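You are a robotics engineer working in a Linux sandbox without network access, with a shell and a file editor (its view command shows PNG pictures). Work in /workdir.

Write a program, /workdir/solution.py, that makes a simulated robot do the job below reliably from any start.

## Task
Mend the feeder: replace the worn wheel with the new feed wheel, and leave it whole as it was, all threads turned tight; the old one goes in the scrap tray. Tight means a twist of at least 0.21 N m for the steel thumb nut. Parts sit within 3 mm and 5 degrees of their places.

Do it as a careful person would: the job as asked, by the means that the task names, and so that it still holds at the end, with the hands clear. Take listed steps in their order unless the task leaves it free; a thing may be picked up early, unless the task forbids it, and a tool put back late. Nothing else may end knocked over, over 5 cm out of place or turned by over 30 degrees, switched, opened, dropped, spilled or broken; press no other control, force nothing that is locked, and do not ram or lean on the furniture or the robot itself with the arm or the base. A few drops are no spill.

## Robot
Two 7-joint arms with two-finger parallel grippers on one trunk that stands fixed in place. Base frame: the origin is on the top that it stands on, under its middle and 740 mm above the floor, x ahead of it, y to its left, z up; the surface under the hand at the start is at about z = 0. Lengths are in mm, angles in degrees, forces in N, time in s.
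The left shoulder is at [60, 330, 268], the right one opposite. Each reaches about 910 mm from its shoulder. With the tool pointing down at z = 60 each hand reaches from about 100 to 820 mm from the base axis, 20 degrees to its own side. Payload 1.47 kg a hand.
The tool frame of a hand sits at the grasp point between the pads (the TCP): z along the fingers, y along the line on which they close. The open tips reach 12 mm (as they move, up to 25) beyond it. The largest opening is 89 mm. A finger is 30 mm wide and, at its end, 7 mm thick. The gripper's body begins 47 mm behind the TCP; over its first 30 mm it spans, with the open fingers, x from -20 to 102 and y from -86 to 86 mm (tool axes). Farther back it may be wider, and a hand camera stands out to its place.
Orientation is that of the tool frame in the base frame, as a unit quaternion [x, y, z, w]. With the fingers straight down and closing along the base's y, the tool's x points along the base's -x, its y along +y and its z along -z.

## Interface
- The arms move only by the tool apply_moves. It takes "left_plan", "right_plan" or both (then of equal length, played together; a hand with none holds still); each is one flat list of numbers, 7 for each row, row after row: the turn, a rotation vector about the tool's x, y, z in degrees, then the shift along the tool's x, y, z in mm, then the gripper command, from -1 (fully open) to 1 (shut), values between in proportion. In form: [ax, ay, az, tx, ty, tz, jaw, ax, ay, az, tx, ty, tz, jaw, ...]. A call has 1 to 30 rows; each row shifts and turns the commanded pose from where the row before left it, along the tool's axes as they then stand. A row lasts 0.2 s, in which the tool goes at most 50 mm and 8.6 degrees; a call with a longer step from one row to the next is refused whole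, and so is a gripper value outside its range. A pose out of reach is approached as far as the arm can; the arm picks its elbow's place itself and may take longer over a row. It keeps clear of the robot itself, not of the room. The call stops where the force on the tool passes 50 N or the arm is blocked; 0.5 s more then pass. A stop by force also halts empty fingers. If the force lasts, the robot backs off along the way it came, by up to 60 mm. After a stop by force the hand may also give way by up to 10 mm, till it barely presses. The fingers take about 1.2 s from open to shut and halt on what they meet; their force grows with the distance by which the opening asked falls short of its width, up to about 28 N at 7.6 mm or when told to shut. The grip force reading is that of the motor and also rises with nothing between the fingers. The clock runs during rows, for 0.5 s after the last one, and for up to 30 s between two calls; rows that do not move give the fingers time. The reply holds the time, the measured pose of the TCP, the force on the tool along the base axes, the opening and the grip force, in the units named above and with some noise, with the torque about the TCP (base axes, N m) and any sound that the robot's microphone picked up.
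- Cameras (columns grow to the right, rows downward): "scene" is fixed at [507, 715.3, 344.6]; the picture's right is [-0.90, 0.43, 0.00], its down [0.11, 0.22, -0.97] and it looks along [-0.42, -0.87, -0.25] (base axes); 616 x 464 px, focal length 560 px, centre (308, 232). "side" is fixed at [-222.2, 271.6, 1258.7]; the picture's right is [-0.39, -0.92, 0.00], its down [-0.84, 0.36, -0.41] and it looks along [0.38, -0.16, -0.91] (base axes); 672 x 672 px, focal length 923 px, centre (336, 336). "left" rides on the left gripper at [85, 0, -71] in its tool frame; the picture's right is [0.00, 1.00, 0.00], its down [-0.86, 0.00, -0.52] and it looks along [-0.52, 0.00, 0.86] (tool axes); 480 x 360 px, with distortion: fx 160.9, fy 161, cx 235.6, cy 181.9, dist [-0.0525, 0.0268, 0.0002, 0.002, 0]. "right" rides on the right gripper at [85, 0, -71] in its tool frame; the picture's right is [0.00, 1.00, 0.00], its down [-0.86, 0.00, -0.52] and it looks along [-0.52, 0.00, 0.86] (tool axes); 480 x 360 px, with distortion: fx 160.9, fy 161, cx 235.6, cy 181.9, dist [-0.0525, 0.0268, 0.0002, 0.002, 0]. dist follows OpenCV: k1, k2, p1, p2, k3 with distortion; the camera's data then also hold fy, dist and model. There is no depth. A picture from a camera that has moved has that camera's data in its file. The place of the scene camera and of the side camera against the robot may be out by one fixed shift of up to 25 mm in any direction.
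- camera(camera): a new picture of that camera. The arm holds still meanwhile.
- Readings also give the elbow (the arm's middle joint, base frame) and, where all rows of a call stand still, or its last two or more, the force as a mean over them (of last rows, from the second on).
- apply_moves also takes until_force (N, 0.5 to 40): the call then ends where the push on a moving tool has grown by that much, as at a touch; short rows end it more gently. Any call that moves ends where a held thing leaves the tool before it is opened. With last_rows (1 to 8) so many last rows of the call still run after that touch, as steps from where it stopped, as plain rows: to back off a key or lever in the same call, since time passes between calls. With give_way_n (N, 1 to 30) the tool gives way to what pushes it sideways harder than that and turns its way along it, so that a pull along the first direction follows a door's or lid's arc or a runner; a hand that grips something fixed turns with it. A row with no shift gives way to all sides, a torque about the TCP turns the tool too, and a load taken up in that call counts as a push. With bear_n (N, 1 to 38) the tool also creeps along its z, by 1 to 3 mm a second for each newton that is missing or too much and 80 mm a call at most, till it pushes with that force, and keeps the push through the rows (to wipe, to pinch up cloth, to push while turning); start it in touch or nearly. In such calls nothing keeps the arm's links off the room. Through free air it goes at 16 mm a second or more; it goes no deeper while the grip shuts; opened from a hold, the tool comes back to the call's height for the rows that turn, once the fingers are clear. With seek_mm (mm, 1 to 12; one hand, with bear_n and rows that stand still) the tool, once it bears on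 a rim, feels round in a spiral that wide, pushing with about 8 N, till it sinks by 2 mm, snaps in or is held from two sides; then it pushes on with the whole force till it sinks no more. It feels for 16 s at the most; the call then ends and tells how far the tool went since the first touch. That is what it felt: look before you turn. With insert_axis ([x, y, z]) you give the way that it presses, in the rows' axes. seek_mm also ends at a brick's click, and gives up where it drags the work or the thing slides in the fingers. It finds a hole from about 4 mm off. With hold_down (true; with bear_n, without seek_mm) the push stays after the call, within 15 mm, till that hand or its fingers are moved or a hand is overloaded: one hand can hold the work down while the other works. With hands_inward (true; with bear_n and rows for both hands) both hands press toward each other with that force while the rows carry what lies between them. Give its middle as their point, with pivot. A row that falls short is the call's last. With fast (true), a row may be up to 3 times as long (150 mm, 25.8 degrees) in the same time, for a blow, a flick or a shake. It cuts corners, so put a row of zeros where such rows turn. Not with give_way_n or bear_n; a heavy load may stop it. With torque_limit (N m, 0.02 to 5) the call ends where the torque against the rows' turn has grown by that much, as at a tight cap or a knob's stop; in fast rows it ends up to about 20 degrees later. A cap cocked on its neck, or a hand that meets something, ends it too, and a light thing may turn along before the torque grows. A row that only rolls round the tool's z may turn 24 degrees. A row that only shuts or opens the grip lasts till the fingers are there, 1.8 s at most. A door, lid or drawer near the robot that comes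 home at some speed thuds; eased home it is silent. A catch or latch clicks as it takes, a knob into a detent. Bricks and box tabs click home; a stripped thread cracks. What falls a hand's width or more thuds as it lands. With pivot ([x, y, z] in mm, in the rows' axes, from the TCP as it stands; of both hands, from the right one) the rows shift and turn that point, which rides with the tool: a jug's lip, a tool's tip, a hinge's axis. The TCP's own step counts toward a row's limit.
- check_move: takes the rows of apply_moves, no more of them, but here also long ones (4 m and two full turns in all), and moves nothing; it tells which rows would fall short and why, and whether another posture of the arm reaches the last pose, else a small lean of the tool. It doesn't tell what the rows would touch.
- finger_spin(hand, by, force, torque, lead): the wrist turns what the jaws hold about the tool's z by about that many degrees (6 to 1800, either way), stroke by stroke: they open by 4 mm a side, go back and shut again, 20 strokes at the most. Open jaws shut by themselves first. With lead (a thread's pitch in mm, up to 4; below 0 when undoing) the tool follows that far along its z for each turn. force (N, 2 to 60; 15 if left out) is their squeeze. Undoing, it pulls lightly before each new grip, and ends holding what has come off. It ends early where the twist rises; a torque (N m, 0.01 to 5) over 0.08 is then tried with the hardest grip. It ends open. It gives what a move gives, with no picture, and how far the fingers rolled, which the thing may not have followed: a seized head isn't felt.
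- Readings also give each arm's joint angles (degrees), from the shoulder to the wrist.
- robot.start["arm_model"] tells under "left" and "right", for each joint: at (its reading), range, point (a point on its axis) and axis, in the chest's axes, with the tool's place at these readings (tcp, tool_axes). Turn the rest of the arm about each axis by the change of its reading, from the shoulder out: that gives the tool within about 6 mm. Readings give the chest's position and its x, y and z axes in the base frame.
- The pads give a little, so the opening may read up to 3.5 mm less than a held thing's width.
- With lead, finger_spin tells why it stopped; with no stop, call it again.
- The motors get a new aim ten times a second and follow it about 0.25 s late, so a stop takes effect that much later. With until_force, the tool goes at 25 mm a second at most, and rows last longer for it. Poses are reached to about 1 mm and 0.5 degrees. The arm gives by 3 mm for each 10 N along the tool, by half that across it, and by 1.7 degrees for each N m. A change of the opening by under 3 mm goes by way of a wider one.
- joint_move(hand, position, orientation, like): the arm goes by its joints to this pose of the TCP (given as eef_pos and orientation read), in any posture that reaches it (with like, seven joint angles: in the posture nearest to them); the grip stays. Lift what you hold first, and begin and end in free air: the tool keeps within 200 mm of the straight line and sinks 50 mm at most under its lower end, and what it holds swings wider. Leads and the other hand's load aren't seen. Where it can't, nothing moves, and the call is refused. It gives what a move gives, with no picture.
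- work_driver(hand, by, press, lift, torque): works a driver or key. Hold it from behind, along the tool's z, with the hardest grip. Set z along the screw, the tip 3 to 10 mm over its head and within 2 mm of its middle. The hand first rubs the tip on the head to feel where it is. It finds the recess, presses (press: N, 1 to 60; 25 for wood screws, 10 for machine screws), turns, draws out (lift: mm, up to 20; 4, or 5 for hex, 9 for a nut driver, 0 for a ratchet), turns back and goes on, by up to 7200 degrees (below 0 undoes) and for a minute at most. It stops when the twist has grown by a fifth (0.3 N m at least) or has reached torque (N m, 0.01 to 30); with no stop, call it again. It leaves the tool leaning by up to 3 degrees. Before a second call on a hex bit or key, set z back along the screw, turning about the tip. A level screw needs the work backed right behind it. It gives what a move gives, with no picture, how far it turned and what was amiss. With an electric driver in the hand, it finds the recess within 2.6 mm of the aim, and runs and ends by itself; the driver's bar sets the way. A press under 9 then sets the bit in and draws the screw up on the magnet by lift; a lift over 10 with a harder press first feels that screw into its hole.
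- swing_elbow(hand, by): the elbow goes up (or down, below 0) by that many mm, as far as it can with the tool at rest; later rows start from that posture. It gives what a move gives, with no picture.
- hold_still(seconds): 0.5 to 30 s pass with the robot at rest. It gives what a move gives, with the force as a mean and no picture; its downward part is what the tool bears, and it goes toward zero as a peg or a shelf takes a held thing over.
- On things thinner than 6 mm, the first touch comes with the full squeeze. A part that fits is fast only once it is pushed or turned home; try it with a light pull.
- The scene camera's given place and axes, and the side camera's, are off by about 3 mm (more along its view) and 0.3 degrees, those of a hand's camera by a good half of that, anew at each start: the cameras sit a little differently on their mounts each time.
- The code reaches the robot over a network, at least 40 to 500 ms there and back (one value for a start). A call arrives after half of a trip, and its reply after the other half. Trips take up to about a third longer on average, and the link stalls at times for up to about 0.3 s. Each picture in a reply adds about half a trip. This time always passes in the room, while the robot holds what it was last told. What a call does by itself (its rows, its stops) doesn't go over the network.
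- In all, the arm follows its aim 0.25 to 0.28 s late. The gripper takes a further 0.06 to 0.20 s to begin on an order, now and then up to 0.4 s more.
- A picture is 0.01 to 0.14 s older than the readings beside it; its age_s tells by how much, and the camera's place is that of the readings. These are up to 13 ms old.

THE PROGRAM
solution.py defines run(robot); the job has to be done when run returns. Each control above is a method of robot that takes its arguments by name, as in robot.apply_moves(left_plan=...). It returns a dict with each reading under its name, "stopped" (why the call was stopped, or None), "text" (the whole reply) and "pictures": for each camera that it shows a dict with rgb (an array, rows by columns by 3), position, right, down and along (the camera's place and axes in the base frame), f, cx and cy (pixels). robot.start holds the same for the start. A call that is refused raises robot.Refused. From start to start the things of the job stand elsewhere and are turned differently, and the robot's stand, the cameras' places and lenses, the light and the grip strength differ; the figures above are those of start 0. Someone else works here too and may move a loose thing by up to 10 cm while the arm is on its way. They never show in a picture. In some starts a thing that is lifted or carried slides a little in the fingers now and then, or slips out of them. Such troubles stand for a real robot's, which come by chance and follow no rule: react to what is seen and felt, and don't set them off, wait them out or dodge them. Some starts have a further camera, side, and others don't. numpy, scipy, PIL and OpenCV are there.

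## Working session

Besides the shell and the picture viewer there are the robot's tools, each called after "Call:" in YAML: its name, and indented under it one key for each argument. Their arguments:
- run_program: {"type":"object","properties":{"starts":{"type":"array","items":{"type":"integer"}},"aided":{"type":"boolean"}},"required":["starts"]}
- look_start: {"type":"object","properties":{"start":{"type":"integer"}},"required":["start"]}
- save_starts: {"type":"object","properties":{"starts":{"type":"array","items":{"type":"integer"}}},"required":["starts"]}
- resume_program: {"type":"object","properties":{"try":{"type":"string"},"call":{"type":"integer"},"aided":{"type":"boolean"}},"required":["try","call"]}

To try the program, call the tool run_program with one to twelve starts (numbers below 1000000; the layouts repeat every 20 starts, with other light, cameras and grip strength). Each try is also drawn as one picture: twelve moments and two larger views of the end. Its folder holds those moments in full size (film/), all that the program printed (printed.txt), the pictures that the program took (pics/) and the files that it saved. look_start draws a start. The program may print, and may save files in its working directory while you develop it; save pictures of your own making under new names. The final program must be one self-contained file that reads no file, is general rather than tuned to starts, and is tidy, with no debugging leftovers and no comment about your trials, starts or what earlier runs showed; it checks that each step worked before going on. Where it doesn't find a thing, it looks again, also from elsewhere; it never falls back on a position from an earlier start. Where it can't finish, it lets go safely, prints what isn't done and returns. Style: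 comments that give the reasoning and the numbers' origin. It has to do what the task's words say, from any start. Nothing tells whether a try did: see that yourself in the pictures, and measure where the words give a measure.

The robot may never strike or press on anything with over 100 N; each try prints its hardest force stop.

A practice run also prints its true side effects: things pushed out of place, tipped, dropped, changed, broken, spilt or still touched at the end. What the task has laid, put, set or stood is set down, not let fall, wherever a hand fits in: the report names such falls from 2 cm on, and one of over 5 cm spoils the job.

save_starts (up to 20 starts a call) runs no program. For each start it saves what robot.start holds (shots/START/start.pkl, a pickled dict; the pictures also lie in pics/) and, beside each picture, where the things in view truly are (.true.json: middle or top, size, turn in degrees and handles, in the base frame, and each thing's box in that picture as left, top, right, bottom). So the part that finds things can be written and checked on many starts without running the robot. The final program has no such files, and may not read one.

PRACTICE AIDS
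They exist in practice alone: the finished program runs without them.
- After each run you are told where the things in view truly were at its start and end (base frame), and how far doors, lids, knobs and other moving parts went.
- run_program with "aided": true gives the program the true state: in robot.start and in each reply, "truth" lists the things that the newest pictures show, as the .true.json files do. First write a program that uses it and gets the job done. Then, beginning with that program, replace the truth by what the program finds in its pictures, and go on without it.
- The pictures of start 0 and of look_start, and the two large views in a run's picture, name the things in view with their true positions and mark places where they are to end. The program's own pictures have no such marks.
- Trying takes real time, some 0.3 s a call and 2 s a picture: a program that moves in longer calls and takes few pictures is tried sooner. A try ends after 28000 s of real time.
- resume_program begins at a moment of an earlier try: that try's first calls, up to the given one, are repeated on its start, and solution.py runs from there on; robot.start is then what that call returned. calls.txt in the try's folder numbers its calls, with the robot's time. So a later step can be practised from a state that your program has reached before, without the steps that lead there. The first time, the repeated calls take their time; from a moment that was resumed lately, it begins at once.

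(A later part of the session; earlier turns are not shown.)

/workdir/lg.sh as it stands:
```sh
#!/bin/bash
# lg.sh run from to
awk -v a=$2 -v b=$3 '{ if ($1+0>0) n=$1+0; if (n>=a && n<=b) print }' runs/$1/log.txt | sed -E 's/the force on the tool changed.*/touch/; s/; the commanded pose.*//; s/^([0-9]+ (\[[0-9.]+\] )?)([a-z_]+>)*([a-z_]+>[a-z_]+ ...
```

```bash
cd /workdir && ./lg.sh 033_start135 275 380 260 | grep -v "views_round>travel" | head -120
```

```text
276 [459.0] travel>move>_play2 [275.5, 378.8, 168.2] h12.7 tl [-0.2 -0.4] F [0.8, -1.0, 0.0] w 35.4 J 18,-58,-29,166,-26,71,23  
277 pick_up>still_there>look PIC 28 [(' cover', 424, 326, 14, -6, 154), (' wheel', 270, 130, 57, -89, 0), ('collar', 277, 380, 9, -71, 0), ('collar', 323, 130, 75, -90, 0), ('mb nut', 275, 305, 8, -133, 0), ('mb nut', 215, -39, 8, 137, 0), (' wheel', 189, -179
278 [460.7] pick_up>move>_play2 [276.1, 380.6, 79.9] h13.2 tl [-0.4  0.1] F [-0.2, -0.2, 0.3] w 35.4 J 16,-44,-38,174,-35,49,24  
279 pick_up>still_there>look PIC 29 [(' cover', 424, 326, 14, -6, 154), (' wheel', 270, 130, 57, -89, 0), ('collar', 277, 380, 9, -71, 0), ('mb nut', 275, 305, 8, -133, 0), ('mb nut', 215, -39, 8, 137, 0), (' wheel', 189, -179, 13, -172, 0)]
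280 [462.3] settle>move>_play2 [276.0, 380.6, 51.4] h12.9 tl [0.3 0. ] F [0.3, 0.5, 0.4] w 35.4 J 16,-35,-42,176,-39,38,25  
281 [464.5] reach_round>feel>_play2 [276.9, 380.9, 28.5] h12.9 tl [0.3 0. ] F [0.4, -0.1, 0.2] w 35.4 J 17,-26,-44,177,-40,28,25  
282 [465.9] close_on>jaws>_play2 [276.9, 380.9, 28.6] h12.9 tl [0.3 0. ] F [-0.1, 0.4, -0.5] w 22.2 J 17,-26,-44,177,-40,28,25  
283 [467.3] take>feel>_play2 [276.5, 380.9, 40.8] h12.9 tl [0.3 0. ] F [0.6, -1.3, -0.3] w 22.2 J 16,-31,-43,177,-39,33,25  
## DROP collar [-17.1  250.51  64.85]
284 [469.7] rise>move>_play2 [276.6, 380.9, 136.6] h13.0 tl [0.3 0.2] F [0.0, -0.2, -0.3] w 0.0 J 16,-55,-32,170,-29,64,23  
## Trouble: the part slipped in the fingers.
285 [470.6] recover>jaws>_play2 [276.6, 380.9, 136.6] h13.0 tl [0.3 0.2] F [0.5, -0.5, 0.3] w 0.0 J 16,-55,-32,170,-29,64,23  
286 [472.6] recover>feel>_play2 [276.7, 380.7, 170.3] h12.9 tl [0.3 0.2] F [-0.5, 0.1, -0.2] w 0.0 J 17,-58,-28,166,-26,71,23  
287 [474.2] unfold>unfold>_play2 [276.4, 380.8, 350.4] h13.0 tl [0.4 0.3] F [-0.5, 0.2, -0.1] w 0.0 J 22,-55,-19,136,-16,97,22  
288 [475.0] unfold>unfold>_play2 [283.8, 382.5, 349.6] h13.0 tl [0.1 0.1] F [-0.2, -1.5, 0.9] w 0.0 J 22,-53,-19,135,-16,96,22  
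289 [477.1] recover>unfold>unfold [289.8, 101.2, 350.0] h0.1 tl [-0.1 -0. ] F [0.2, 0.0, 1.1] w 0.0 J 43,-30,1,124,1,85,44  
291 [481.8] travel>move>_play2 [272.7, 339.2, 350.2] h252.9 tl [ 0.2 -0. ] F [-0.6, 1.2, -1.2] w 88.2 J 63,-68,-28,134,-28,109,-65  
292 [483.4] travel>move>_play2 [271.0, 341.4, 168.6] h252.8 tl [-0.  -0.2] F [-0.6, -0.2, 0.5] w 88.2 J 54,-81,-47,164,-46,92,-64  
293 locate>views_round>look PIC 30 [(' cover', 424, 326, 14, -6, 154), (' wheel', 270, 130, 57, -89, 0), ('collar', 275, 382, 9, -68, 0), ('mb nut', 275, 305, 8, -133, 0), ('mb nut', 215, -39, 8, 137, 0), (' wheel', 189, -179, 13, -172, 0)]
295 [486.4] travel>move>_play2 [311.5, 363.7, 171.9] h-32.2 tl [0.1 0.2] F [-0.3, 0.7, 0.5] w 88.2 J 43,-60,-45,159,-40,75,-4  
296 locate>views_round>look PIC 31 [(' cover', 424, 326, 14, -6, 154), (' wheel', 270, 130, 57, -89, 0), ('collar', 275, 382, 9, -68, 0), ('collar', 323, 130, 75, -90, 0), ('mb nut', 275, 305, 8, -133, 0), ('mb nut', 215, -39, 8, 137, 0), (' wheel', 189, -179,
298 [489.8] travel>move>_play2 [299.8, 412.6, 171.9] h58.8 tl [-0.1 -0.1] F [-1.3, -0.1, -0.4] w 88.2 J 19,-51,-36,160,-29,68,65  
299 locate>views_round>look PIC 32 [(' cover', 424, 326, 14, -6, 154), (' wheel', 270, 130, 57, -89, 0), ('collar', 275, 382, 9, -68, 0), ('mb nut', 275, 305, 8, -133, 0), ('mb nut', 215, -39, 8, 137, 0), (' wheel', 189, -179, 13, -172, 0)]
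301 [492.8] travel>move>_play2 [254.1, 414.4, 171.6] h133.6 tl [0.3 0.1] F [0.1, -0.2, 0.2] w 88.2 J -4,-58,-18,167,-16,70,125  
302 locate>views_round>look PIC 33 [(' cover', 424, 326, 14, -6, 154), (' wheel', 270, 130, 57, -89, 0), ('collar', 275, 382, 9, -68, 0), ('collar', 323, 130, 75, -90, 0), ('mb nut', 275, 305, 8, -133, 0), ('mb nut', 215, -39, 8, 137, 0), (' wheel', 189, -179,
## SEARCH 0.82 11 [((0.87), 0, 0), ((0.75), 90, -1)]
## LOCATE collar [274.34 381.91   8.5 ] 0 0 0.87
304 [501.4] travel>move>_play2 [274.8, 383.9, 171.6] h14.1 tl [-0.1 -0.2] F [-0.9, 0.8, -0.4] w 35.2 J 29,-65,-39,164,-35,78,33  
305 pick_up>still_there>look PIC 34 [(' cover', 424, 326, 14, -6, 154), (' wheel', 270, 130, 57, -89, 0), ('collar', 275, 382, 9, -68, 0), ('collar', 323, 130, 75, -90, 0), ('mb nut', 275, 305, 8, -133, 0), ('mb nut', 215, -39, 8, 137, 0), (' wheel', 189, -179
306 [503.1] pick_up>move>_play2 [275.4, 383.4, 80.1] h14.0 tl [-0.3  0.2] F [-0.2, -1.3, 0.2] w 35.2 J 28,-53,-54,173,-50,58,35  
307 pick_up>still_there>look PIC 35 [(' cover', 424, 326, 14, -6, 154), (' wheel', 270, 130, 57, -89, 0), ('collar', 275, 382, 9, -68, 0), ('mb nut', 275, 305, 8, -133, 0), ('mb nut', 215, -39, 8, 137, 0), (' wheel', 189, -179, 13, -172, 0)]
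308 [504.4] settle>move>_play2 [274.5, 382.5, 50.7] h14.0 tl [-0.4  0.1] F [-0.8, 0.4, 0.1] w 35.2 J 30,-45,-60,174,-55,48,37  
309 [506.6] reach_round>feel>_play2 [274.7, 382.4, 28.1] h14.0 tl [-0.1  0.2] F [-0.4, -0.8, -0.4] w 35.2 J 33,-37,-66,174,-60,40,39  
310 [508.0] close_on>jaws>_play2 [274.7, 382.6, 28.2] h14.0 tl [-0.1  0.2] F [0.7, -0.8, -0.1] w 21.3 J 33,-37,-66,174,-60,40,39  
311 [509.4] take>feel>_play2 [274.8, 382.5, 41.2] h13.9 tl [-0.1  0.2] F [0.0, 0.7, -1.2] w 21.3 J 31,-42,-63,174,-57,45,38  
312 [510.8] rise>move>_play2 [274.6, 383.5, 136.9] h14.0 tl [-0.1  0.2] F [-0.1, -0.4, -0.8] w 21.3 J 28,-62,-43,168,-40,71,33  
313 [513.8] travel>move>_play2 [268.5, 129.8, 137.0] h-0.2 tl [ 0.1 -0.3] F [0.3, 0.7, -0.3] w 21.3 J 67,-32,-24,160,-16,50,56  
314 [514.6] settle>move>_play2 [270.0, 131.1, 128.7] h-0.3 tl [0.2 0.2] F [-1.5, -0.4, -0.7] w 21.3 J 68,-31,-26,160,-18,49,57  
315 [515.5] settle>move>_play2 [268.5, 130.2, 128.7] h-0.3 tl [-0.3 -0.3] F [0.1, 0.9, -0.2] w 21.3 J 69,-31,-27,160,-17,49,56  
316 [516.3] settle>move>_play2 [269.6, 130.3, 128.2] h-0.3 tl [0.2 0.2] F [0.4, 0.7, -0.4] w 21.3 J 68,-30,-26,160,-18,49,57  
317 [518.1] lower_to_pin>feel>_play2 [269.1, 130.3, 117.6] h-0.3 tl [0.2 0.2] F [-0.1, 0.4, 0.8] w 21.3 J 68,-29,-26,161,-18,46,57  
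318 [521.5] put_on>feel>_play2 [269.4, 130.4, 94.1] h-0.3 tl [0.2 0.2] F [0.5, -0.6, 0.2] w 21.3 J 68,-24,-28,163,-18,40,56 STOP row 14 (left hand): touch
319 [522.7] put_on>feel>_play2 [269.4, 130.4, 94.1] h-0.3 tl [0.2 0.2] F [0.1, 0.5, 0.1] w 21.3 J 68,-24,-27,163,-18,40,56 STOP row 3 (left hand): touch
320 [523.9] put_on>jaws>_play2 [269.4, 130.4, 94.0] h-0.3 tl [0.2 0.2] F [-1.0, 1.7, -0.2] w 35.5 J 68,-24,-27,163,-18,40,56  
321 [524.9] rise>move>_play2 [268.0, 132.2, 170.3] h-0.3 tl [ 0.3 -0. ] F [-0.6, 0.3, -0.3] w 35.5 J 67,-36,-22,157,-16,58,56  
322 [525.7] travel>move>_play2 [270.5, 129.3, 169.9] h-0.3 tl [0.2 0.2] F [0.9, 0.2, 0.0] w 35.5 J 67,-35,-22,156,-15,58,56  
323 put_on>sits>look PIC 36 [(' cover', 424, 326, 14, -6, 154), (' wheel', 270, 130, 57, -89, 0), ('collar', 270, 131, 75, -82, 0), ('collar', 323, 130, 75, -90, 0), ('mb nut', 275, 305, 8, -133, 0), ('mb nut', 215, -39, 8, 137, 0), (' wheel', 189, -179, 13, -
## CHECK collar [0.   0.1  3.88] 0.0 0.5
325 [528.7] travel>move>_play2 [424.5, 344.2, 169.2] h-6.1 tl [-0.5  0. ] F [0.3, 0.3, -0.5] w 39.2 J 58,-29,-56,142,-28,58,14  
326 pick_up>still_there>look PIC 37 [(' cover', 424, 326, 14, -6, 154), (' wheel', 270, 130, 57, -89, 0), ('collar', 270, 131, 75, -82, 0), ('collar', 323, 130, 75, -90, 0), ('mb nut', 275, 305, 8, -133, 0), ('mb nut', 215, -39, 8, 137, 0), (' wheel', 189, -17
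328 [532.7] travel>move>_play2 [413.8, 306.5, 239.5] h246.3 tl [ 0.3 -0.1] F [0.0, 0.0, 0.1] w 88.8 J 78,-52,-57,134,-42,82,-72  
329 locate>views_round>look PIC 38 [(' cover', 424, 326, 14, -6, 154), (' wheel', 270, 130, 57, -89, 0), ('mb nut', 275, 305, 8, -133, 0), ('mb nut', 215, -39, 8, 137, 0), (' wheel', 189, -179, 13, -172, 0)]
331 [535.7] travel>move>_play2 [440.5, 322.6, 240.2] h-40.9 tl [-0.4  0.3] F [-0.8, -0.5, -0.4] w 88.8 J 67,-34,-56,131,-29,73,-15  
332 locate>views_round>look PIC 39 [(' cover', 424, 326, 14, -6, 154), (' wheel', 270, 130, 57, -89, 0), ('collar', 270, 131, 75, -82, 0), ('collar', 323, 130, 75, -90, 0), ('mb nut', 275, 305, 8, -133, 0), ('mb nut', 215, -39, 8, 137, 0), (' wheel', 189, -179
334 [538.9] travel>move>_play2 [440.1, 373.0, 240.3] h46.4 tl [ 0.2 -0.3] F [0.7, 0.5, -0.2] w 88.8 J 45,-26,-45,132,-19,68,56  
335 locate>views_round>look PIC 40 [(' cover', 424, 326, 14, -6, 154), (' wheel', 270, 130, 57, -89, 0), ('collar', 270, 131, 75, -82, 0), ('collar', 323, 130, 75, -90, 0), ('mb nut', 275, 305, 8, -133, 0), ('mb nut', 215, -39, 8, 137, 0), (' wheel', 189, -179
337 [541.8] travel>move>_play2 [409.8, 382.5, 239.4] h118.7 tl [0.1 0.1] F [-0.4, 0.5, -0.4] w 88.8 J 27,-27,-31,137,-15,67,123  
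338 locate>views_round>look PIC 41 [(' cover', 424, 326, 14, -6, 154), (' wheel', 270, 130, 57, -89, 0), ('collar', 270, 131, 75, -82, 0), ('collar', 323, 130, 75, -90, 0), ('mb nut', 275, 305, 8, -133, 0), ('mb nut', 215, -39, 8, 137, 0), (' wheel', 189, -179
## SEARCH 0.9 25 [((0.49), 0, 0)]
## LOCATE cover [423.54 326.31   2.  ] 0 0 0.49
339 [547.6] unfold>unfold>_play2 [409.5, 383.0, 349.9] h118.5 tl [0.2 0. ] F [-0.3, -0.7, -1.1] w 88.8 J 28,-28,-27,120,-13,85,123  
340 [548.5] unfold>unfold>_play2 [377.2, 378.0, 351.0] h118.4 tl [0.2 0.1] F [-0.6, 0.3, -0.1] w 88.8 J 27,-35,-25,125,-14,88,125  
341 [551.0] fetch>unfold>unfold [290.0, 99.4, 350.0] h0.1 tl [0.1 0.2] F [-0.1, -0.5, 0.2] w 88.8 J 43,-29,1,124,0,85,45  
343 [553.2] travel>move>_play2 [423.7, 339.8, 348.8] h-6.3 tl [-0.2 -0.3] F [1.0, 0.1, 0.0] w 39.7 J 35,-26,-28,118,-12,85,4  
344 [554.8] travel>move>_play2 [423.5, 341.4, 170.3] h-6.2 tl [-0.1  0.1] F [-0.2, 0.0, 0.4] w 39.7 J 34,-20,-35,143,-14,54,3  
345 [556.1] settle>move>_play2 [423.8, 340.7, 62.8] h-6.2 tl [-0.2  0.1] F [-0.2, 0.0, 0.8] w 39.7 J 37,-2,-39,150,-3,32,-6  
346 [557.8] reach_round>feel>_play2 [424.9, 340.3, 53.7] h-6.2 tl [0.  0.1] F [-0.1, 0.4, -0.2] w 39.7 J 37,0,-39,150,0,29,-8 STOP row 6 (left hand): touch
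347 [559.6] reach_round>feel>_play2 [424.7, 340.3, 52.2] h-6.2 tl [-0.  -0.2] F [-0.6, 1.3, 0.2] w 39.7 J 37,0,-39,150,1,29,-9 STOP row 6 (left hand): touch
348 [561.1] reach_round>feel>_play2 [424.6, 340.2, 52.2] h-6.2 tl [-0.  -0.2] F [0.1, -0.2, 1.0] w 39.7 J 37,0,-39,150,1,29,-9 STOP row 4 (left hand): touch
## Trouble: the fingers met something beside the cover.
349 [566.6] recover>feel>_play2 [424.0, 340.3, 169.5] h-6.2 tl [ 0.1 -0.1] F [0.2, -0.3, 0.0] w 39.7 J 32,-19,-33,143,-13,53,2  
350 [568.2] unfold>unfold>_play2 [424.0, 340.9, 350.5] h-6.3 tl [ 0.1 -0.2] F [0.4, -0.6, -0.8] w 39.7 J 34,-26,-27,118,-11,85,3  
351 [569.2] unfold>unfold>_play2 [380.0, 338.4, 349.2] h-6.2 tl [ 0.1 -0.1] F [-0.3, 0.1, 0.0] w 39.7 J 32,-34,-23,125,-13,87,6  
352 [571.5] recover>unfold>unfold [290.4, 100.2, 349.5] h-0.1 tl [ 0.1 -0.2] F [0.0, 0.6, 0.1] w 39.7 J 43,-30,1,125,1,85,44  
354 [576.0] travel>move>_play2 [411.5, 305.4, 350.3] h246.2 tl [-0.4  0.2] F [0.1, 0.4, 0.9] w 88.7 J 62,-35,-41,119,-22,90,-87  
355 [577.2] travel>move>_play2 [412.2, 305.5, 239.5] h246.2 tl [-0.   0.3] F [-1.0, 0.8, -0.6] w 88.7 J 61,-36,-48,136,-28,72,-85  
356 locate>views_round>look PIC 42 [(' cover', 423, 321, 14, -6, 172), (' wheel', 270, 130, 57, -89, 0), ('mb nut', 275, 305, 8, -133, 0), ('mb nut', 215, -39, 8, 137, 0), (' wheel', 189, -179, 13, -172, 0)]
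358 [580.2] travel>move>_play2 [439.9, 319.3, 240.7] h-41.8 tl [ 0.1 -0.3] F [-1.3, -0.1, -0.2] w 88.7 J 47,-24,-41,132,-16,67,-26  
359 locate>views_round>look PIC 43 [(' cover', 423, 321, 14, -6, 172), (' wheel', 270, 130, 57, -89, 0), ('collar', 270, 131, 75, -82, 0), ('collar', 323, 130, 75, -90, 0), ('mb nut', 275, 305, 8, -133, 0), ('mb nut', 215, -39, 8, 137, 0), (' wheel', 189, -179
361 [583.4] travel>move>_play2 [439.3, 370.4, 240.6] h46.3 tl [ 0.3 -0.1] F [-0.1, -0.3, -1.3] w 88.7 J 28,-21,-30,133,-11,65,50  
362 locate>views_round>look PIC 44 [(' cover', 423, 321, 14, -6, 172), (' wheel', 270, 130, 57, -89, 0), ('collar', 270, 131, 75, -82, 0), ('collar', 323, 130, 75, -90, 0), ('mb nut', 275, 305, 8, -133, 0), ('mb nut', 215, -39, 8, 137, 0), (' wheel', 189, -179
364 [586.3] travel>move>_play2 [408.9, 381.2, 240.7] h118.3 tl [0.1 0.1] F [-0.2, 1.0, 0.2] w 88.7 J 13,-25,-19,138,-9,66,118  
365 locate>views_round>look PIC 45 [(' cover', 423, 321, 14, -6, 172), (' wheel', 270, 130, 57, -89, 0), ('collar', 270, 131, 75, -82, 0), ('collar', 323, 130, 75, -90, 0), ('mb nut', 275, 305, 8, -133, 0), ('mb nut', 215, -39, 8, 137, 0), (' wheel', 189, -179
## SEARCH 0.87 8 [((0.57), 0, 8)]
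## LOCATE cover [422.73 323.04  23.77] 8 84 0.79
366 [591.0] unfold>unfold>_play2 [409.0, 380.7, 349.4] h118.2 tl [0.1 0.1] F [0.1, 0.4, -0.3] w 88.7 J 15,-26,-18,120,-8,84,118  
367 [591.8] unfold>unfold>_play2 [376.9, 376.6, 349.5] h118.2 tl [0.1 0.2] F [0.0, 0.0, -0.7] w 88.7 J 14,-32,-16,125,-8,86,119  
368 [594.1] fetch>unfold>unfold [289.8, 99.4, 349.9] h-0.1 tl [-0.1  0.1] F [0.0, -0.6, -0.3] w 88.7 J 44,-29,1,124,0,85,44  
370 [596.5] travel>move>_play2 [432.1, 330.4, 349.6] h-6.1 tl [-0.8 -8.2] F [0.3, -0.3, -1.0] w 39.1 J 36,-24,-33,117,-5,84,0  
371 [598.1] travel>move>_play2 [432.6, 330.2, 170.8] h-6.1 tl [-0.9 -8.2] F [-0.2, -0.1, -0.1] w 39.6 J 37,-18,-40,141,-3,54,-6  
372 [599.2] settle>move>_play2 [433.7, 329.5, 90.6] h-6.0 tl [-0.9 -8.3] F [0.6, 0.1, -1.3] w 39.2 J 40,-5,-44,146,8,39,-16  
373 [600.0] settle>move>_play2 [432.2, 329.0, 91.2] h-6.1 tl [-0.8 -8.2] F [-0.2, 0.3, 0.8] w 39.2 J 40,-6,-43,147,7,39,-15  
374 [600.8] settle>move>_play2 [432.2, 330.0, 92.4] h-6.1 tl [-0.8 -8.2] F [-1.1, 0.1, 0.4] w 39.2 J 40,-6,-43,147,7,39,-15  
375 [604.2] reach_round>feel>_play2 [431.6, 329.9, 52.3] h-6.1 tl [-0.8 -8.2] F [0.6, 0.3, 0.7] w 39.2 J 40,3,-43,148,20,33,-25  
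376 [605.1] settle>move>_play2 [432.7, 329.8, 52.3] h-6.1 tl [-0.8 -8.2] F [0.2, -0.3, 0.6] w 39.2 J 40,3,-43,147,20,33,-25  
377 [606.5] close_on>jaws>_play2 [432.8, 329.9, 52.3] h-6.6 tl [-0.8 -8.2] F [0.2, 0.1, 0.1] w 0.0 J 40,4,-43,147,20,33,-26  
## Trouble: the fingers did not close on the cover.
378 [607.7] recover>jaws>_play2 [432.7, 329.9, 52.2] h-6.6 tl [-0.8 -8.2] F [-0.2, -0.6, 0.2] w 12.0 J 40,4,-43,147,20,33,-26  
379 [613.1] recover>feel>_play2 [431.7, 329.5, 172.1] h-6.6 tl [-0.7 -8.2] F [-0.1, 0.7, -0.5] w 12.0 J 37,-18,-40,141,-4,54,-5  
380 [615.0] unfold>unfold>_play2 [431.9, 328.7, 350.3] h-6.6 tl [-0.6 -8.3] F [-0.6, 0.3, 0.0] w 12.0 J 37,-25,-33,117,-5,84,0  
```

```bash
cd /workdir && ./lg.sh 033_start137 300 370 260 | grep -v "views_round>travel" | head -120; grep -n "DROP" runs/033_start13*/log.txt
```

```text
300 [494.1] travel>move>_play2 [320.7, 130.1, 169.5] h-0.8 tl [-0.6  0.2] F [0.4, 0.3, 0.3] w 66.3 J 50,-24,-12,149,-6,54,41  
301 put_on>sits>look PIC 31 [(' cover', 471, 280, 17, -100, 3), (' wheel', 320, 130, 57, -90, 0), ('collar', 378, -40, 9, -138, 0), ('collar', 373, 130, 75, -90, 0), ('mb nut', 306, 289, 8, 138, 0), ('mb nut', 305, -40, 8, 13, 0), (' wheel', 146, -71, 13, -163
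## CHECK feed wheel [ 0.26  0.71 -0.38] 0.0 0.62
303 [496.9] travel>move>_play2 [378.8, -39.5, 171.5] h-52.1 tl [0.2 0.2] F [0.9, 0.1, -0.6] w 34.9 J 58,7,-9,118,1,55,-4  
304 pick_up>still_there>look PIC 32 [(' cover', 471, 280, 17, -100, 3), (' wheel', 320, 130, 57, -90, 0), ('collar', 378, -40, 9, -138, 0), ('collar', 373, 130, 75, -90, 0), ('mb nut', 306, 289, 8, 138, 0), ('mb nut', 305, -40, 8, 13, 0), (' wheel', 146, -71, 
305 [498.6] pick_up>move>_play2 [378.4, -39.8, 78.1] h-52.0 tl [ 0.1 -0.4] F [0.9, -0.2, 0.8] w 35.3 J 60,16,-11,124,5,40,-6  
306 pick_up>still_there>look PIC 33 [(' cover', 471, 280, 17, -100, 3), (' wheel', 320, 130, 57, -90, 0), ('collar', 366, -96, 9, -141, 0), ('mb nut', 306, 289, 8, 138, 0), ('mb nut', 305, -40, 8, 13, 0), (' wheel', 146, -71, 13, -163, 0), ('p tray', 147, -73,
307 [499.9] rise>move>_play2 [378.5, -38.5, 136.4] h-52.0 tl [ 0.1 -0.4] F [-0.8, -0.4, -0.3] w 35.2 J 60,10,-11,122,3,49,-5  
309 [500.9] rise>move>_play2 [379.4, -38.8, 169.6] h-52.0 tl [ 0.2 -0.5] F [0.3, 0.8, 0.3] w 35.2 J 60,7,-11,119,2,54,-4  
310 [501.9] travel>move>_play2 [367.7, -85.6, 171.5] h-51.8 tl [-0.3 -0. ] F [-0.1, 0.6, 0.0] w 35.2 J 62,12,-9,111,2,57,-0  
311 pick_up>still_there>look PIC 34 [(' cover', 471, 280, 17, -100, 3), (' wheel', 320, 130, 57, -90, 0), ('collar', 365, -101, 9, -141, 0), ('collar', 373, 130, 75, -90, 0), ('mb nut', 306, 289, 8, 138, 0), ('mb nut', 305, -40, 8, 13, 0), (' wheel', 146, -71,
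313 [503.5] travel>move>_play2 [366.5, -98.3, 171.7] h-51.8 tl [0.2 0.3] F [-0.7, 0.4, 0.3] w 35.2 J 62,14,-8,109,2,57,1  
314 pick_up>still_there>look PIC 35 [(' cover', 471, 280, 17, -100, 3), (' wheel', 320, 130, 57, -90, 0), ('collar', 365, -101, 9, -141, 0), ('collar', 373, 130, 75, -90, 0), ('mb nut', 306, 289, 8, 138, 0), ('mb nut', 305, -40, 8, 13, 0), (' wheel', 146, -71,
315 [505.1] pick_up>move>_play2 [364.6, -98.8, 79.1] h-52.5 tl [ 0.  -0.3] F [-0.5, -0.8, -0.3] w 35.2 J 61,22,-7,115,4,43,-1  
316 pick_up>still_there>look PIC 36 [(' cover', 471, 280, 17, -100, 3), (' wheel', 320, 130, 57, -90, 0), ('collar', 365, -101, 9, -141, 0), ('mb nut', 306, 289, 8, 138, 0), ('mb nut', 305, -40, 8, 13, 0), (' wheel', 146, -71, 13, -163, 0), ('p tray', 147, -73
317 [506.6] settle>move>_play2 [366.3, -100.0, 51.2] h-52.0 tl [-0.   0.3] F [-0.2, 0.6, 0.1] w 35.2 J 62,26,-8,114,5,40,-1  
318 [507.5] settle>move>_play2 [365.8, -100.7, 51.0] h-52.0 tl [ 0.2 -0.2] F [0.8, -0.2, 0.4] w 35.2 J 62,26,-8,115,5,40,-1  
319 [508.3] settle>move>_play2 [364.9, -99.4, 49.6] h-52.0 tl [ 0.1 -0.1] F [0.9, -0.7, -0.1] w 35.2 J 62,25,-8,115,5,40,-1  
320 [509.2] settle>move>_play2 [365.5, -100.4, 51.5] h-52.0 tl [-0.3  0.3] F [-0.3, 0.0, 0.1] w 35.6 J 62,26,-8,114,5,41,-1  
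321 [511.5] reach_round>feel>_play2 [365.4, -100.7, 28.4] h-52.0 tl [-0.3  0.3] F [-0.4, 0.2, -1.2] w 35.3 J 62,28,-7,114,6,38,-1  
322 [512.3] settle>move>_play2 [365.6, -99.1, 28.6] h-52.0 tl [ 0.1 -0.1] F [-0.2, -0.6, -0.3] w 35.3 J 62,28,-7,115,6,37,-1  
323 [513.1] settle>move>_play2 [364.6, -99.9, 29.7] h-52.0 tl [ 0.1 -0.1] F [0.7, 0.0, 0.0] w 35.6 J 62,28,-7,115,6,37,-1  
324 [514.0] settle>move>_play2 [366.1, -99.8, 29.0] h-52.3 tl [ 0.1 -0.1] F [-1.0, -0.2, -0.3] w 35.4 J 62,28,-7,115,6,37,-2  
325 [515.5] close_on>jaws>_play2 [366.1, -99.8, 28.5] h-52.5 tl [ 0.1 -0.1] F [-0.4, 0.2, -0.5] w 22.2 J 62,28,-7,115,6,37,-2  
326 [516.9] take>feel>_play2 [365.8, -99.6, 41.4] h-52.5 tl [ 0.1 -0.1] F [-0.3, -0.5, 0.3] w 22.2 J 62,26,-7,115,5,39,-2  
327 [518.3] rise>move>_play2 [365.4, -98.4, 136.1] h-52.5 tl [ 0. -0.] F [0.0, -0.3, -0.5] w 22.2 J 62,16,-8,112,3,52,0  
## DROP collar [-13.91 -45.9  137.  ]
328 [523.1] travel>move>_play2 [319.6, 128.9, 138.5] h0.2 tl [-0.2 -0.3] F [0.4, 0.0, -0.2] w 0.1 J 53,-21,-16,153,-7,47,43  
## Trouble: the part slipped in the fingers.
329 [524.0] recover>jaws>_play2 [319.6, 128.9, 138.5] h0.2 tl [-0.2 -0.3] F [0.0, -0.2, 0.8] w 0.1 J 53,-21,-16,153,-7,47,43  
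330 [526.0] recover>feel>_play2 [319.5, 128.8, 168.7] h0.2 tl [-0.2 -0.3] F [0.2, 0.0, -0.6] w 0.1 J 52,-24,-14,150,-7,54,43  
331 [527.6] unfold>unfold>_play2 [319.4, 126.4, 351.1] h0.3 tl [-0.3 -0.2] F [0.4, 0.9, 0.5] w 0.1 J 53,-29,-11,123,-5,85,44  
332 [528.4] unfold>unfold>_play2 [313.3, 133.8, 351.0] h0.3 tl [-0.3 -0.2] F [-0.6, 0.2, 0.5] w 0.1 J 52,-31,-11,125,-5,86,44  
333 [529.6] recover>unfold>unfold [290.1, 100.2, 349.7] h0.2 tl [-0.   0.2] F [-0.3, -0.4, -0.3] w 0.1 J 43,-30,2,124,1,85,45  
335 [534.5] travel>move>_play2 [285.9, 106.7, 350.1] h205.0 tl [-0.1 -0.2] F [-0.1, 0.1, 0.3] w 88.6 J 77,-35,-23,125,-12,87,-97  
336 [536.3] travel>move>_play2 [283.7, 106.4, 171.0] h205.5 tl [0.2 0.3] F [0.0, -0.1, -0.8] w 88.6 J 76,-30,-29,151,-17,57,-95  
337 locate>views_round>look PIC 37 [(' cover', 471, 280, 17, -100, 3), (' wheel', 320, 130, 57, -90, 0), ('collar', 329, 89, 53, -100, 0), ('collar', 373, 130, 75, -90, 0), ('mb nut', 306, 289, 8, 138, 0), ('mb nut', 305, -40, 8, 13, 0), (' wheel', 146, -71, 1
339 [539.2] travel>move>_play2 [329.8, 91.3, 170.2] h-82.0 tl [-0.2 -0.2] F [-0.3, 0.0, 0.2] w 88.6 J 64,-18,-22,144,-8,53,-34  
340 locate>views_round>look PIC 38 [(' cover', 471, 280, 17, -100, 3), (' wheel', 320, 130, 57, -90, 0), ('collar', 329, 89, 53, -100, 0), ('collar', 373, 130, 75, -90, 0), ('mb nut', 306, 289, 8, 138, 0), ('mb nut', 305, -40, 8, 13, 0), (' wheel', 146, -71, 1
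342 [542.6] travel>move>_play2 [359.1, 130.0, 170.7] h6.2 tl [-0.2 -0.2] F [-0.2, -0.3, -0.1] w 88.6 J 48,-18,-14,144,-5,53,44  
343 locate>views_round>look PIC 39 [(' cover', 471, 280, 17, -100, 3), (' wheel', 320, 130, 57, -90, 0), ('collar', 329, 89, 53, -100, 0), ('collar', 373, 130, 75, -90, 0), ('mb nut', 306, 289, 8, 138, 0), ('mb nut', 305, -40, 8, 13, 0), (' wheel', 146, -71, 1
345 [545.6] travel>move>_play2 [330.4, 167.6, 169.8] h79.4 tl [0.4 0. ] F [0.7, 0.0, 0.1] w 88.6 J 34,-27,-3,152,-2,54,112  
346 locate>views_round>look PIC 40 [(' cover', 471, 280, 17, -100, 3), (' wheel', 320, 130, 57, -90, 0), ('collar', 329, 89, 53, -100, 0), ('collar', 373, 130, 75, -90, 0), ('mb nut', 306, 289, 8, 138, 0), ('mb nut', 305, -40, 8, 13, 0), (' wheel', 146, -71, 1
## SEARCH 0.74 7 [((0.82), 0, 43), ((0.69), 90, 42)]
## LOCATE collar [329.12  89.98  51.5 ] 0 0 0.82
347 [551.1] unfold>unfold>_play2 [330.4, 166.8, 350.3] h79.3 tl [0.4 0. ] F [-0.5, -0.1, -0.3] w 88.6 J 34,-32,-2,126,-1,85,112  
348 [551.9] unfold>unfold>_play2 [330.8, 166.7, 350.3] h79.3 tl [0.5 0.1] F [0.5, 0.1, -0.7] w 88.6 J 34,-32,-2,126,-1,85,112  
349 [554.0] fetch>unfold>unfold [289.8, 99.4, 349.9] h-0.3 tl [-0.  -0.1] F [-0.9, -0.6, -0.2] w 88.6 J 44,-30,1,124,1,85,44  
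## Trouble: the fingers have no room at the collar.
350 [555.9] unfold>unfold>_play2 [289.8, 99.7, 349.8] h-0.2 tl [-0.1 -0.1] F [-0.2, -0.5, -0.1] w 88.6 J 44,-30,1,124,1,85,44  
351 [556.7] unfold>unfold>_play2 [285.8, 102.8, 350.5] h-0.2 tl [-0.1 -0.1] F [-0.2, 0.1, -0.3] w 88.6 J 44,-30,1,125,1,85,44  
352 [557.5] recover>unfold>unfold [290.1, 99.8, 350.4] h-0.2 tl [-0.  -0.1] F [-0.3, -0.4, 0.9] w 88.6 J 43,-30,1,124,1,85,44  
354 [562.4] travel>move>_play2 [293.3, 70.8, 350.0] h202.1 tl [0.1 0.1] F [0.1, 0.9, -0.2] w 88.6 J 76,-27,-21,121,-10,85,-100  
355 [564.0] travel>move>_play2 [294.6, 71.2, 171.5] h202.3 tl [-0.1  0.3] F [-0.2, -0.8, -0.2] w 88.6 J 76,-22,-27,146,-12,54,-100  
356 locate>views_round>look PIC 41 [(' cover', 471, 280, 17, -100, 3), (' wheel', 320, 130, 57, -90, 0), ('collar', 329, 89, 53, -100, 0), ('collar', 373, 130, 75, -90, 0), ('mb nut', 306, 289, 8, 138, 0), ('mb nut', 305, -40, 8, 13, 0), (' wheel', 146, -71, 1
358 [567.0] travel>move>_play2 [334.8, 50.9, 170.6] h-85.2 tl [-0.1 -0.1] F [0.0, -0.1, 0.6] w 88.6 J 65,-11,-19,138,-4,52,-36  
359 locate>views_round>look PIC 42 [(' cover', 471, 280, 17, -100, 3), (' wheel', 320, 130, 57, -90, 0), ('collar', 329, 89, 53, -100, 0), ('collar', 373, 130, 75, -90, 0), ('mb nut', 306, 289, 8, 138, 0), ('mb nut', 305, -40, 8, 13, 0), (' wheel', 146, -71, 1
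361 [570.1] travel>move>_play2 [368.3, 88.3, 169.1] h1.6 tl [ 0.1 -0.2] F [0.3, 0.3, 0.8] w 88.6 J 54,-11,-16,139,-4,52,43  
362 locate>views_round>look PIC 43 [(' cover', 471, 280, 17, -100, 3), (' wheel', 320, 130, 57, -90, 0), ('collar', 329, 89, 53, -100, 0), ('collar', 373, 130, 75, -90, 0), ('mb nut', 306, 289, 8, 138, 0), ('mb nut', 305, -40, 8, 13, 0), (' wheel', 146, -71, 1
364 [573.1] travel>move>_play2 [344.7, 128.1, 170.4] h74.6 tl [-0.1 -0.1] F [1.0, 0.6, -0.6] w 88.6 J 44,-19,-9,146,-3,53,113  
365 locate>views_round>look PIC 44 [(' cover', 471, 280, 17, -100, 3), (' wheel', 320, 130, 57, -90, 0), ('collar', 329, 89, 53, -100, 0), ('collar', 373, 130, 75, -90, 0), ('mb nut', 306, 289, 8, 138, 0), ('mb nut', 305, -40, 8, 13, 0), (' wheel', 146, -71, 1
## SEARCH 0.72 157 [((0.81), 0, 43), ((0.72), 90, 42)]
## LOCATE collar [328.84  89.91  51.5 ] 0 0 0.81
366 [578.7] unfold>unfold>_play2 [343.6, 126.7, 349.4] h74.5 tl [ 0.1 -0.1] F [-0.1, 0.1, 0.4] w 88.6 J 44,-25,-6,121,-3,84,113  
367 [579.6] unfold>unfold>_play2 [322.5, 144.2, 349.4] h74.5 tl [0. 0.] F [-0.7, -0.1, -0.2] w 88.6 J 44,-30,-6,125,-3,85,113  
368 [581.8] fetch>unfold>unfold [289.8, 99.4, 350.2] h-0.1 tl [0.1 0.1] F [-0.5, 0.0, 0.4] w 88.6 J 43,-30,2,124,1,85,44  
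## Trouble: the fingers have no room at the collar.
369 [583.6] unfold>unfold>_play2 [290.2, 100.0, 350.1] h0.0 tl [0.1 0.1] F [-0.8, 0.8, 0.2] w 88.6 J 43,-30,2,124,1,85,44  
370 [584.4] unfold>unfold>_play2 [285.9, 102.9, 349.9] h0.0 tl [0.1 0.1] F [1.1, -0.8, 0.6] w 88.6 J 43,-30,2,125,1,85,44  
runs/033_start130/log.txt:185:## DROP collar [-125.51  -34.81  137.1 ]
runs/033_start130/log.txt:211:## DROP worn wheel [-22.87   0.26 111.3 ]
runs/033_start130/log.txt:265:## DROP feed wheel [-20.51 -52.95 137.6 ]
runs/033_start130/log.txt:431:## DROP cover [-77.18 321.33  85.93]
runs/033_start130/log.txt:631:## DROP second thumb nut [-17.24 203.35 137.  ]
runs/033_start131/log.txt:173:## DROP cover [ 12.73  20.59 170.9 ]
runs/033_start131/log.txt:239:## DROP collar [-49.77   0.23 137.  ]
runs/033_start131/log.txt:332:## DROP feed wheel [-155.21   -4.56   58.61]
runs/033_start131/log.txt:387:## DROP collar [ 70.55 399.92  65.07]
runs/033_start131/log.txt:482:## DROP cover [ 48.51  94.44 170.1 ]
runs/033_start131/log.txt:587:## DROP first thumb nut [-63.08 -73.14 137.8 ]
runs/033_start132/log.txt:164:## DROP cover [  0.82 210.65 170.  ]
runs/033_start132/log.txt:235:## DROP collar [122.41  95.32  60.6 ]
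runs/033_start132/log.txt:262:## DROP worn wheel [-13.53 -96.82 137.1 ]
runs/033_start132/log.txt:331:## DROP feed wheel [  -7.3  -199.25   63.05]
runs/033_start132/log.txt:412:## DROP cover [ 64.77 216.36 170.  ]
runs/033_start132/log.txt:510:## DROP first thumb nut [  77.   -160.04   88.6 ]
runs/033_start133/log.txt:170:## DROP collar [-22.81  -0.14 125.04]
runs/033_start133/log.txt:302:## DROP collar [ 16.55 -88.57 138.1 ]
runs/033_start133/log.txt:436:## DROP first thumb nut [   1.19 -158.33  137.  ]
runs/033_start133/log.txt:603:## DROP second thumb nut [ 81.48 188.69 112.95]
runs/033_start134/log.txt:187:## DROP worn wheel [ -31.57 -115.19  137.  ]
runs/033_start135/log.txt:141:## DROP cover [ 48.22 109.81 170.5 ]
runs/033_start135/log.txt:165:## DROP collar [-23.45  -0.22 125.14]
runs/033_start135/log.txt:202:## DROP worn wheel [-23.05   0.08 126.22]
runs/033_start135/log.txt:277:## DROP collar [-17.1  250.51  64.85]
runs/033_start136/log.txt:161:## DROP cover [ 11.01 135.53 172.3 ]
runs/033_start136/log.txt:237:## DROP worn wheel [-25.29 -24.18 137.6 ]
runs/033_start136/log.txt:367:## DROP collar [-142.39  -26.2    65.3 ]
runs/033_start136/log.txt:422:## DROP cover [ 60.15 168.16 170.  ]
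runs/033_start137/log.txt:158:## DROP cover [  8.89  17.05 170.  ]
runs/033_start137/log.txt:196:## DROP collar [  36.9  -170.23  137.  ]
runs/033_start137/log.txt:253:## DROP feed wheel [-22.95  -1.03 126.53]
runs/033_start137/log.txt:317:## DROP collar [-13.91 -45.9  137.  ]
```

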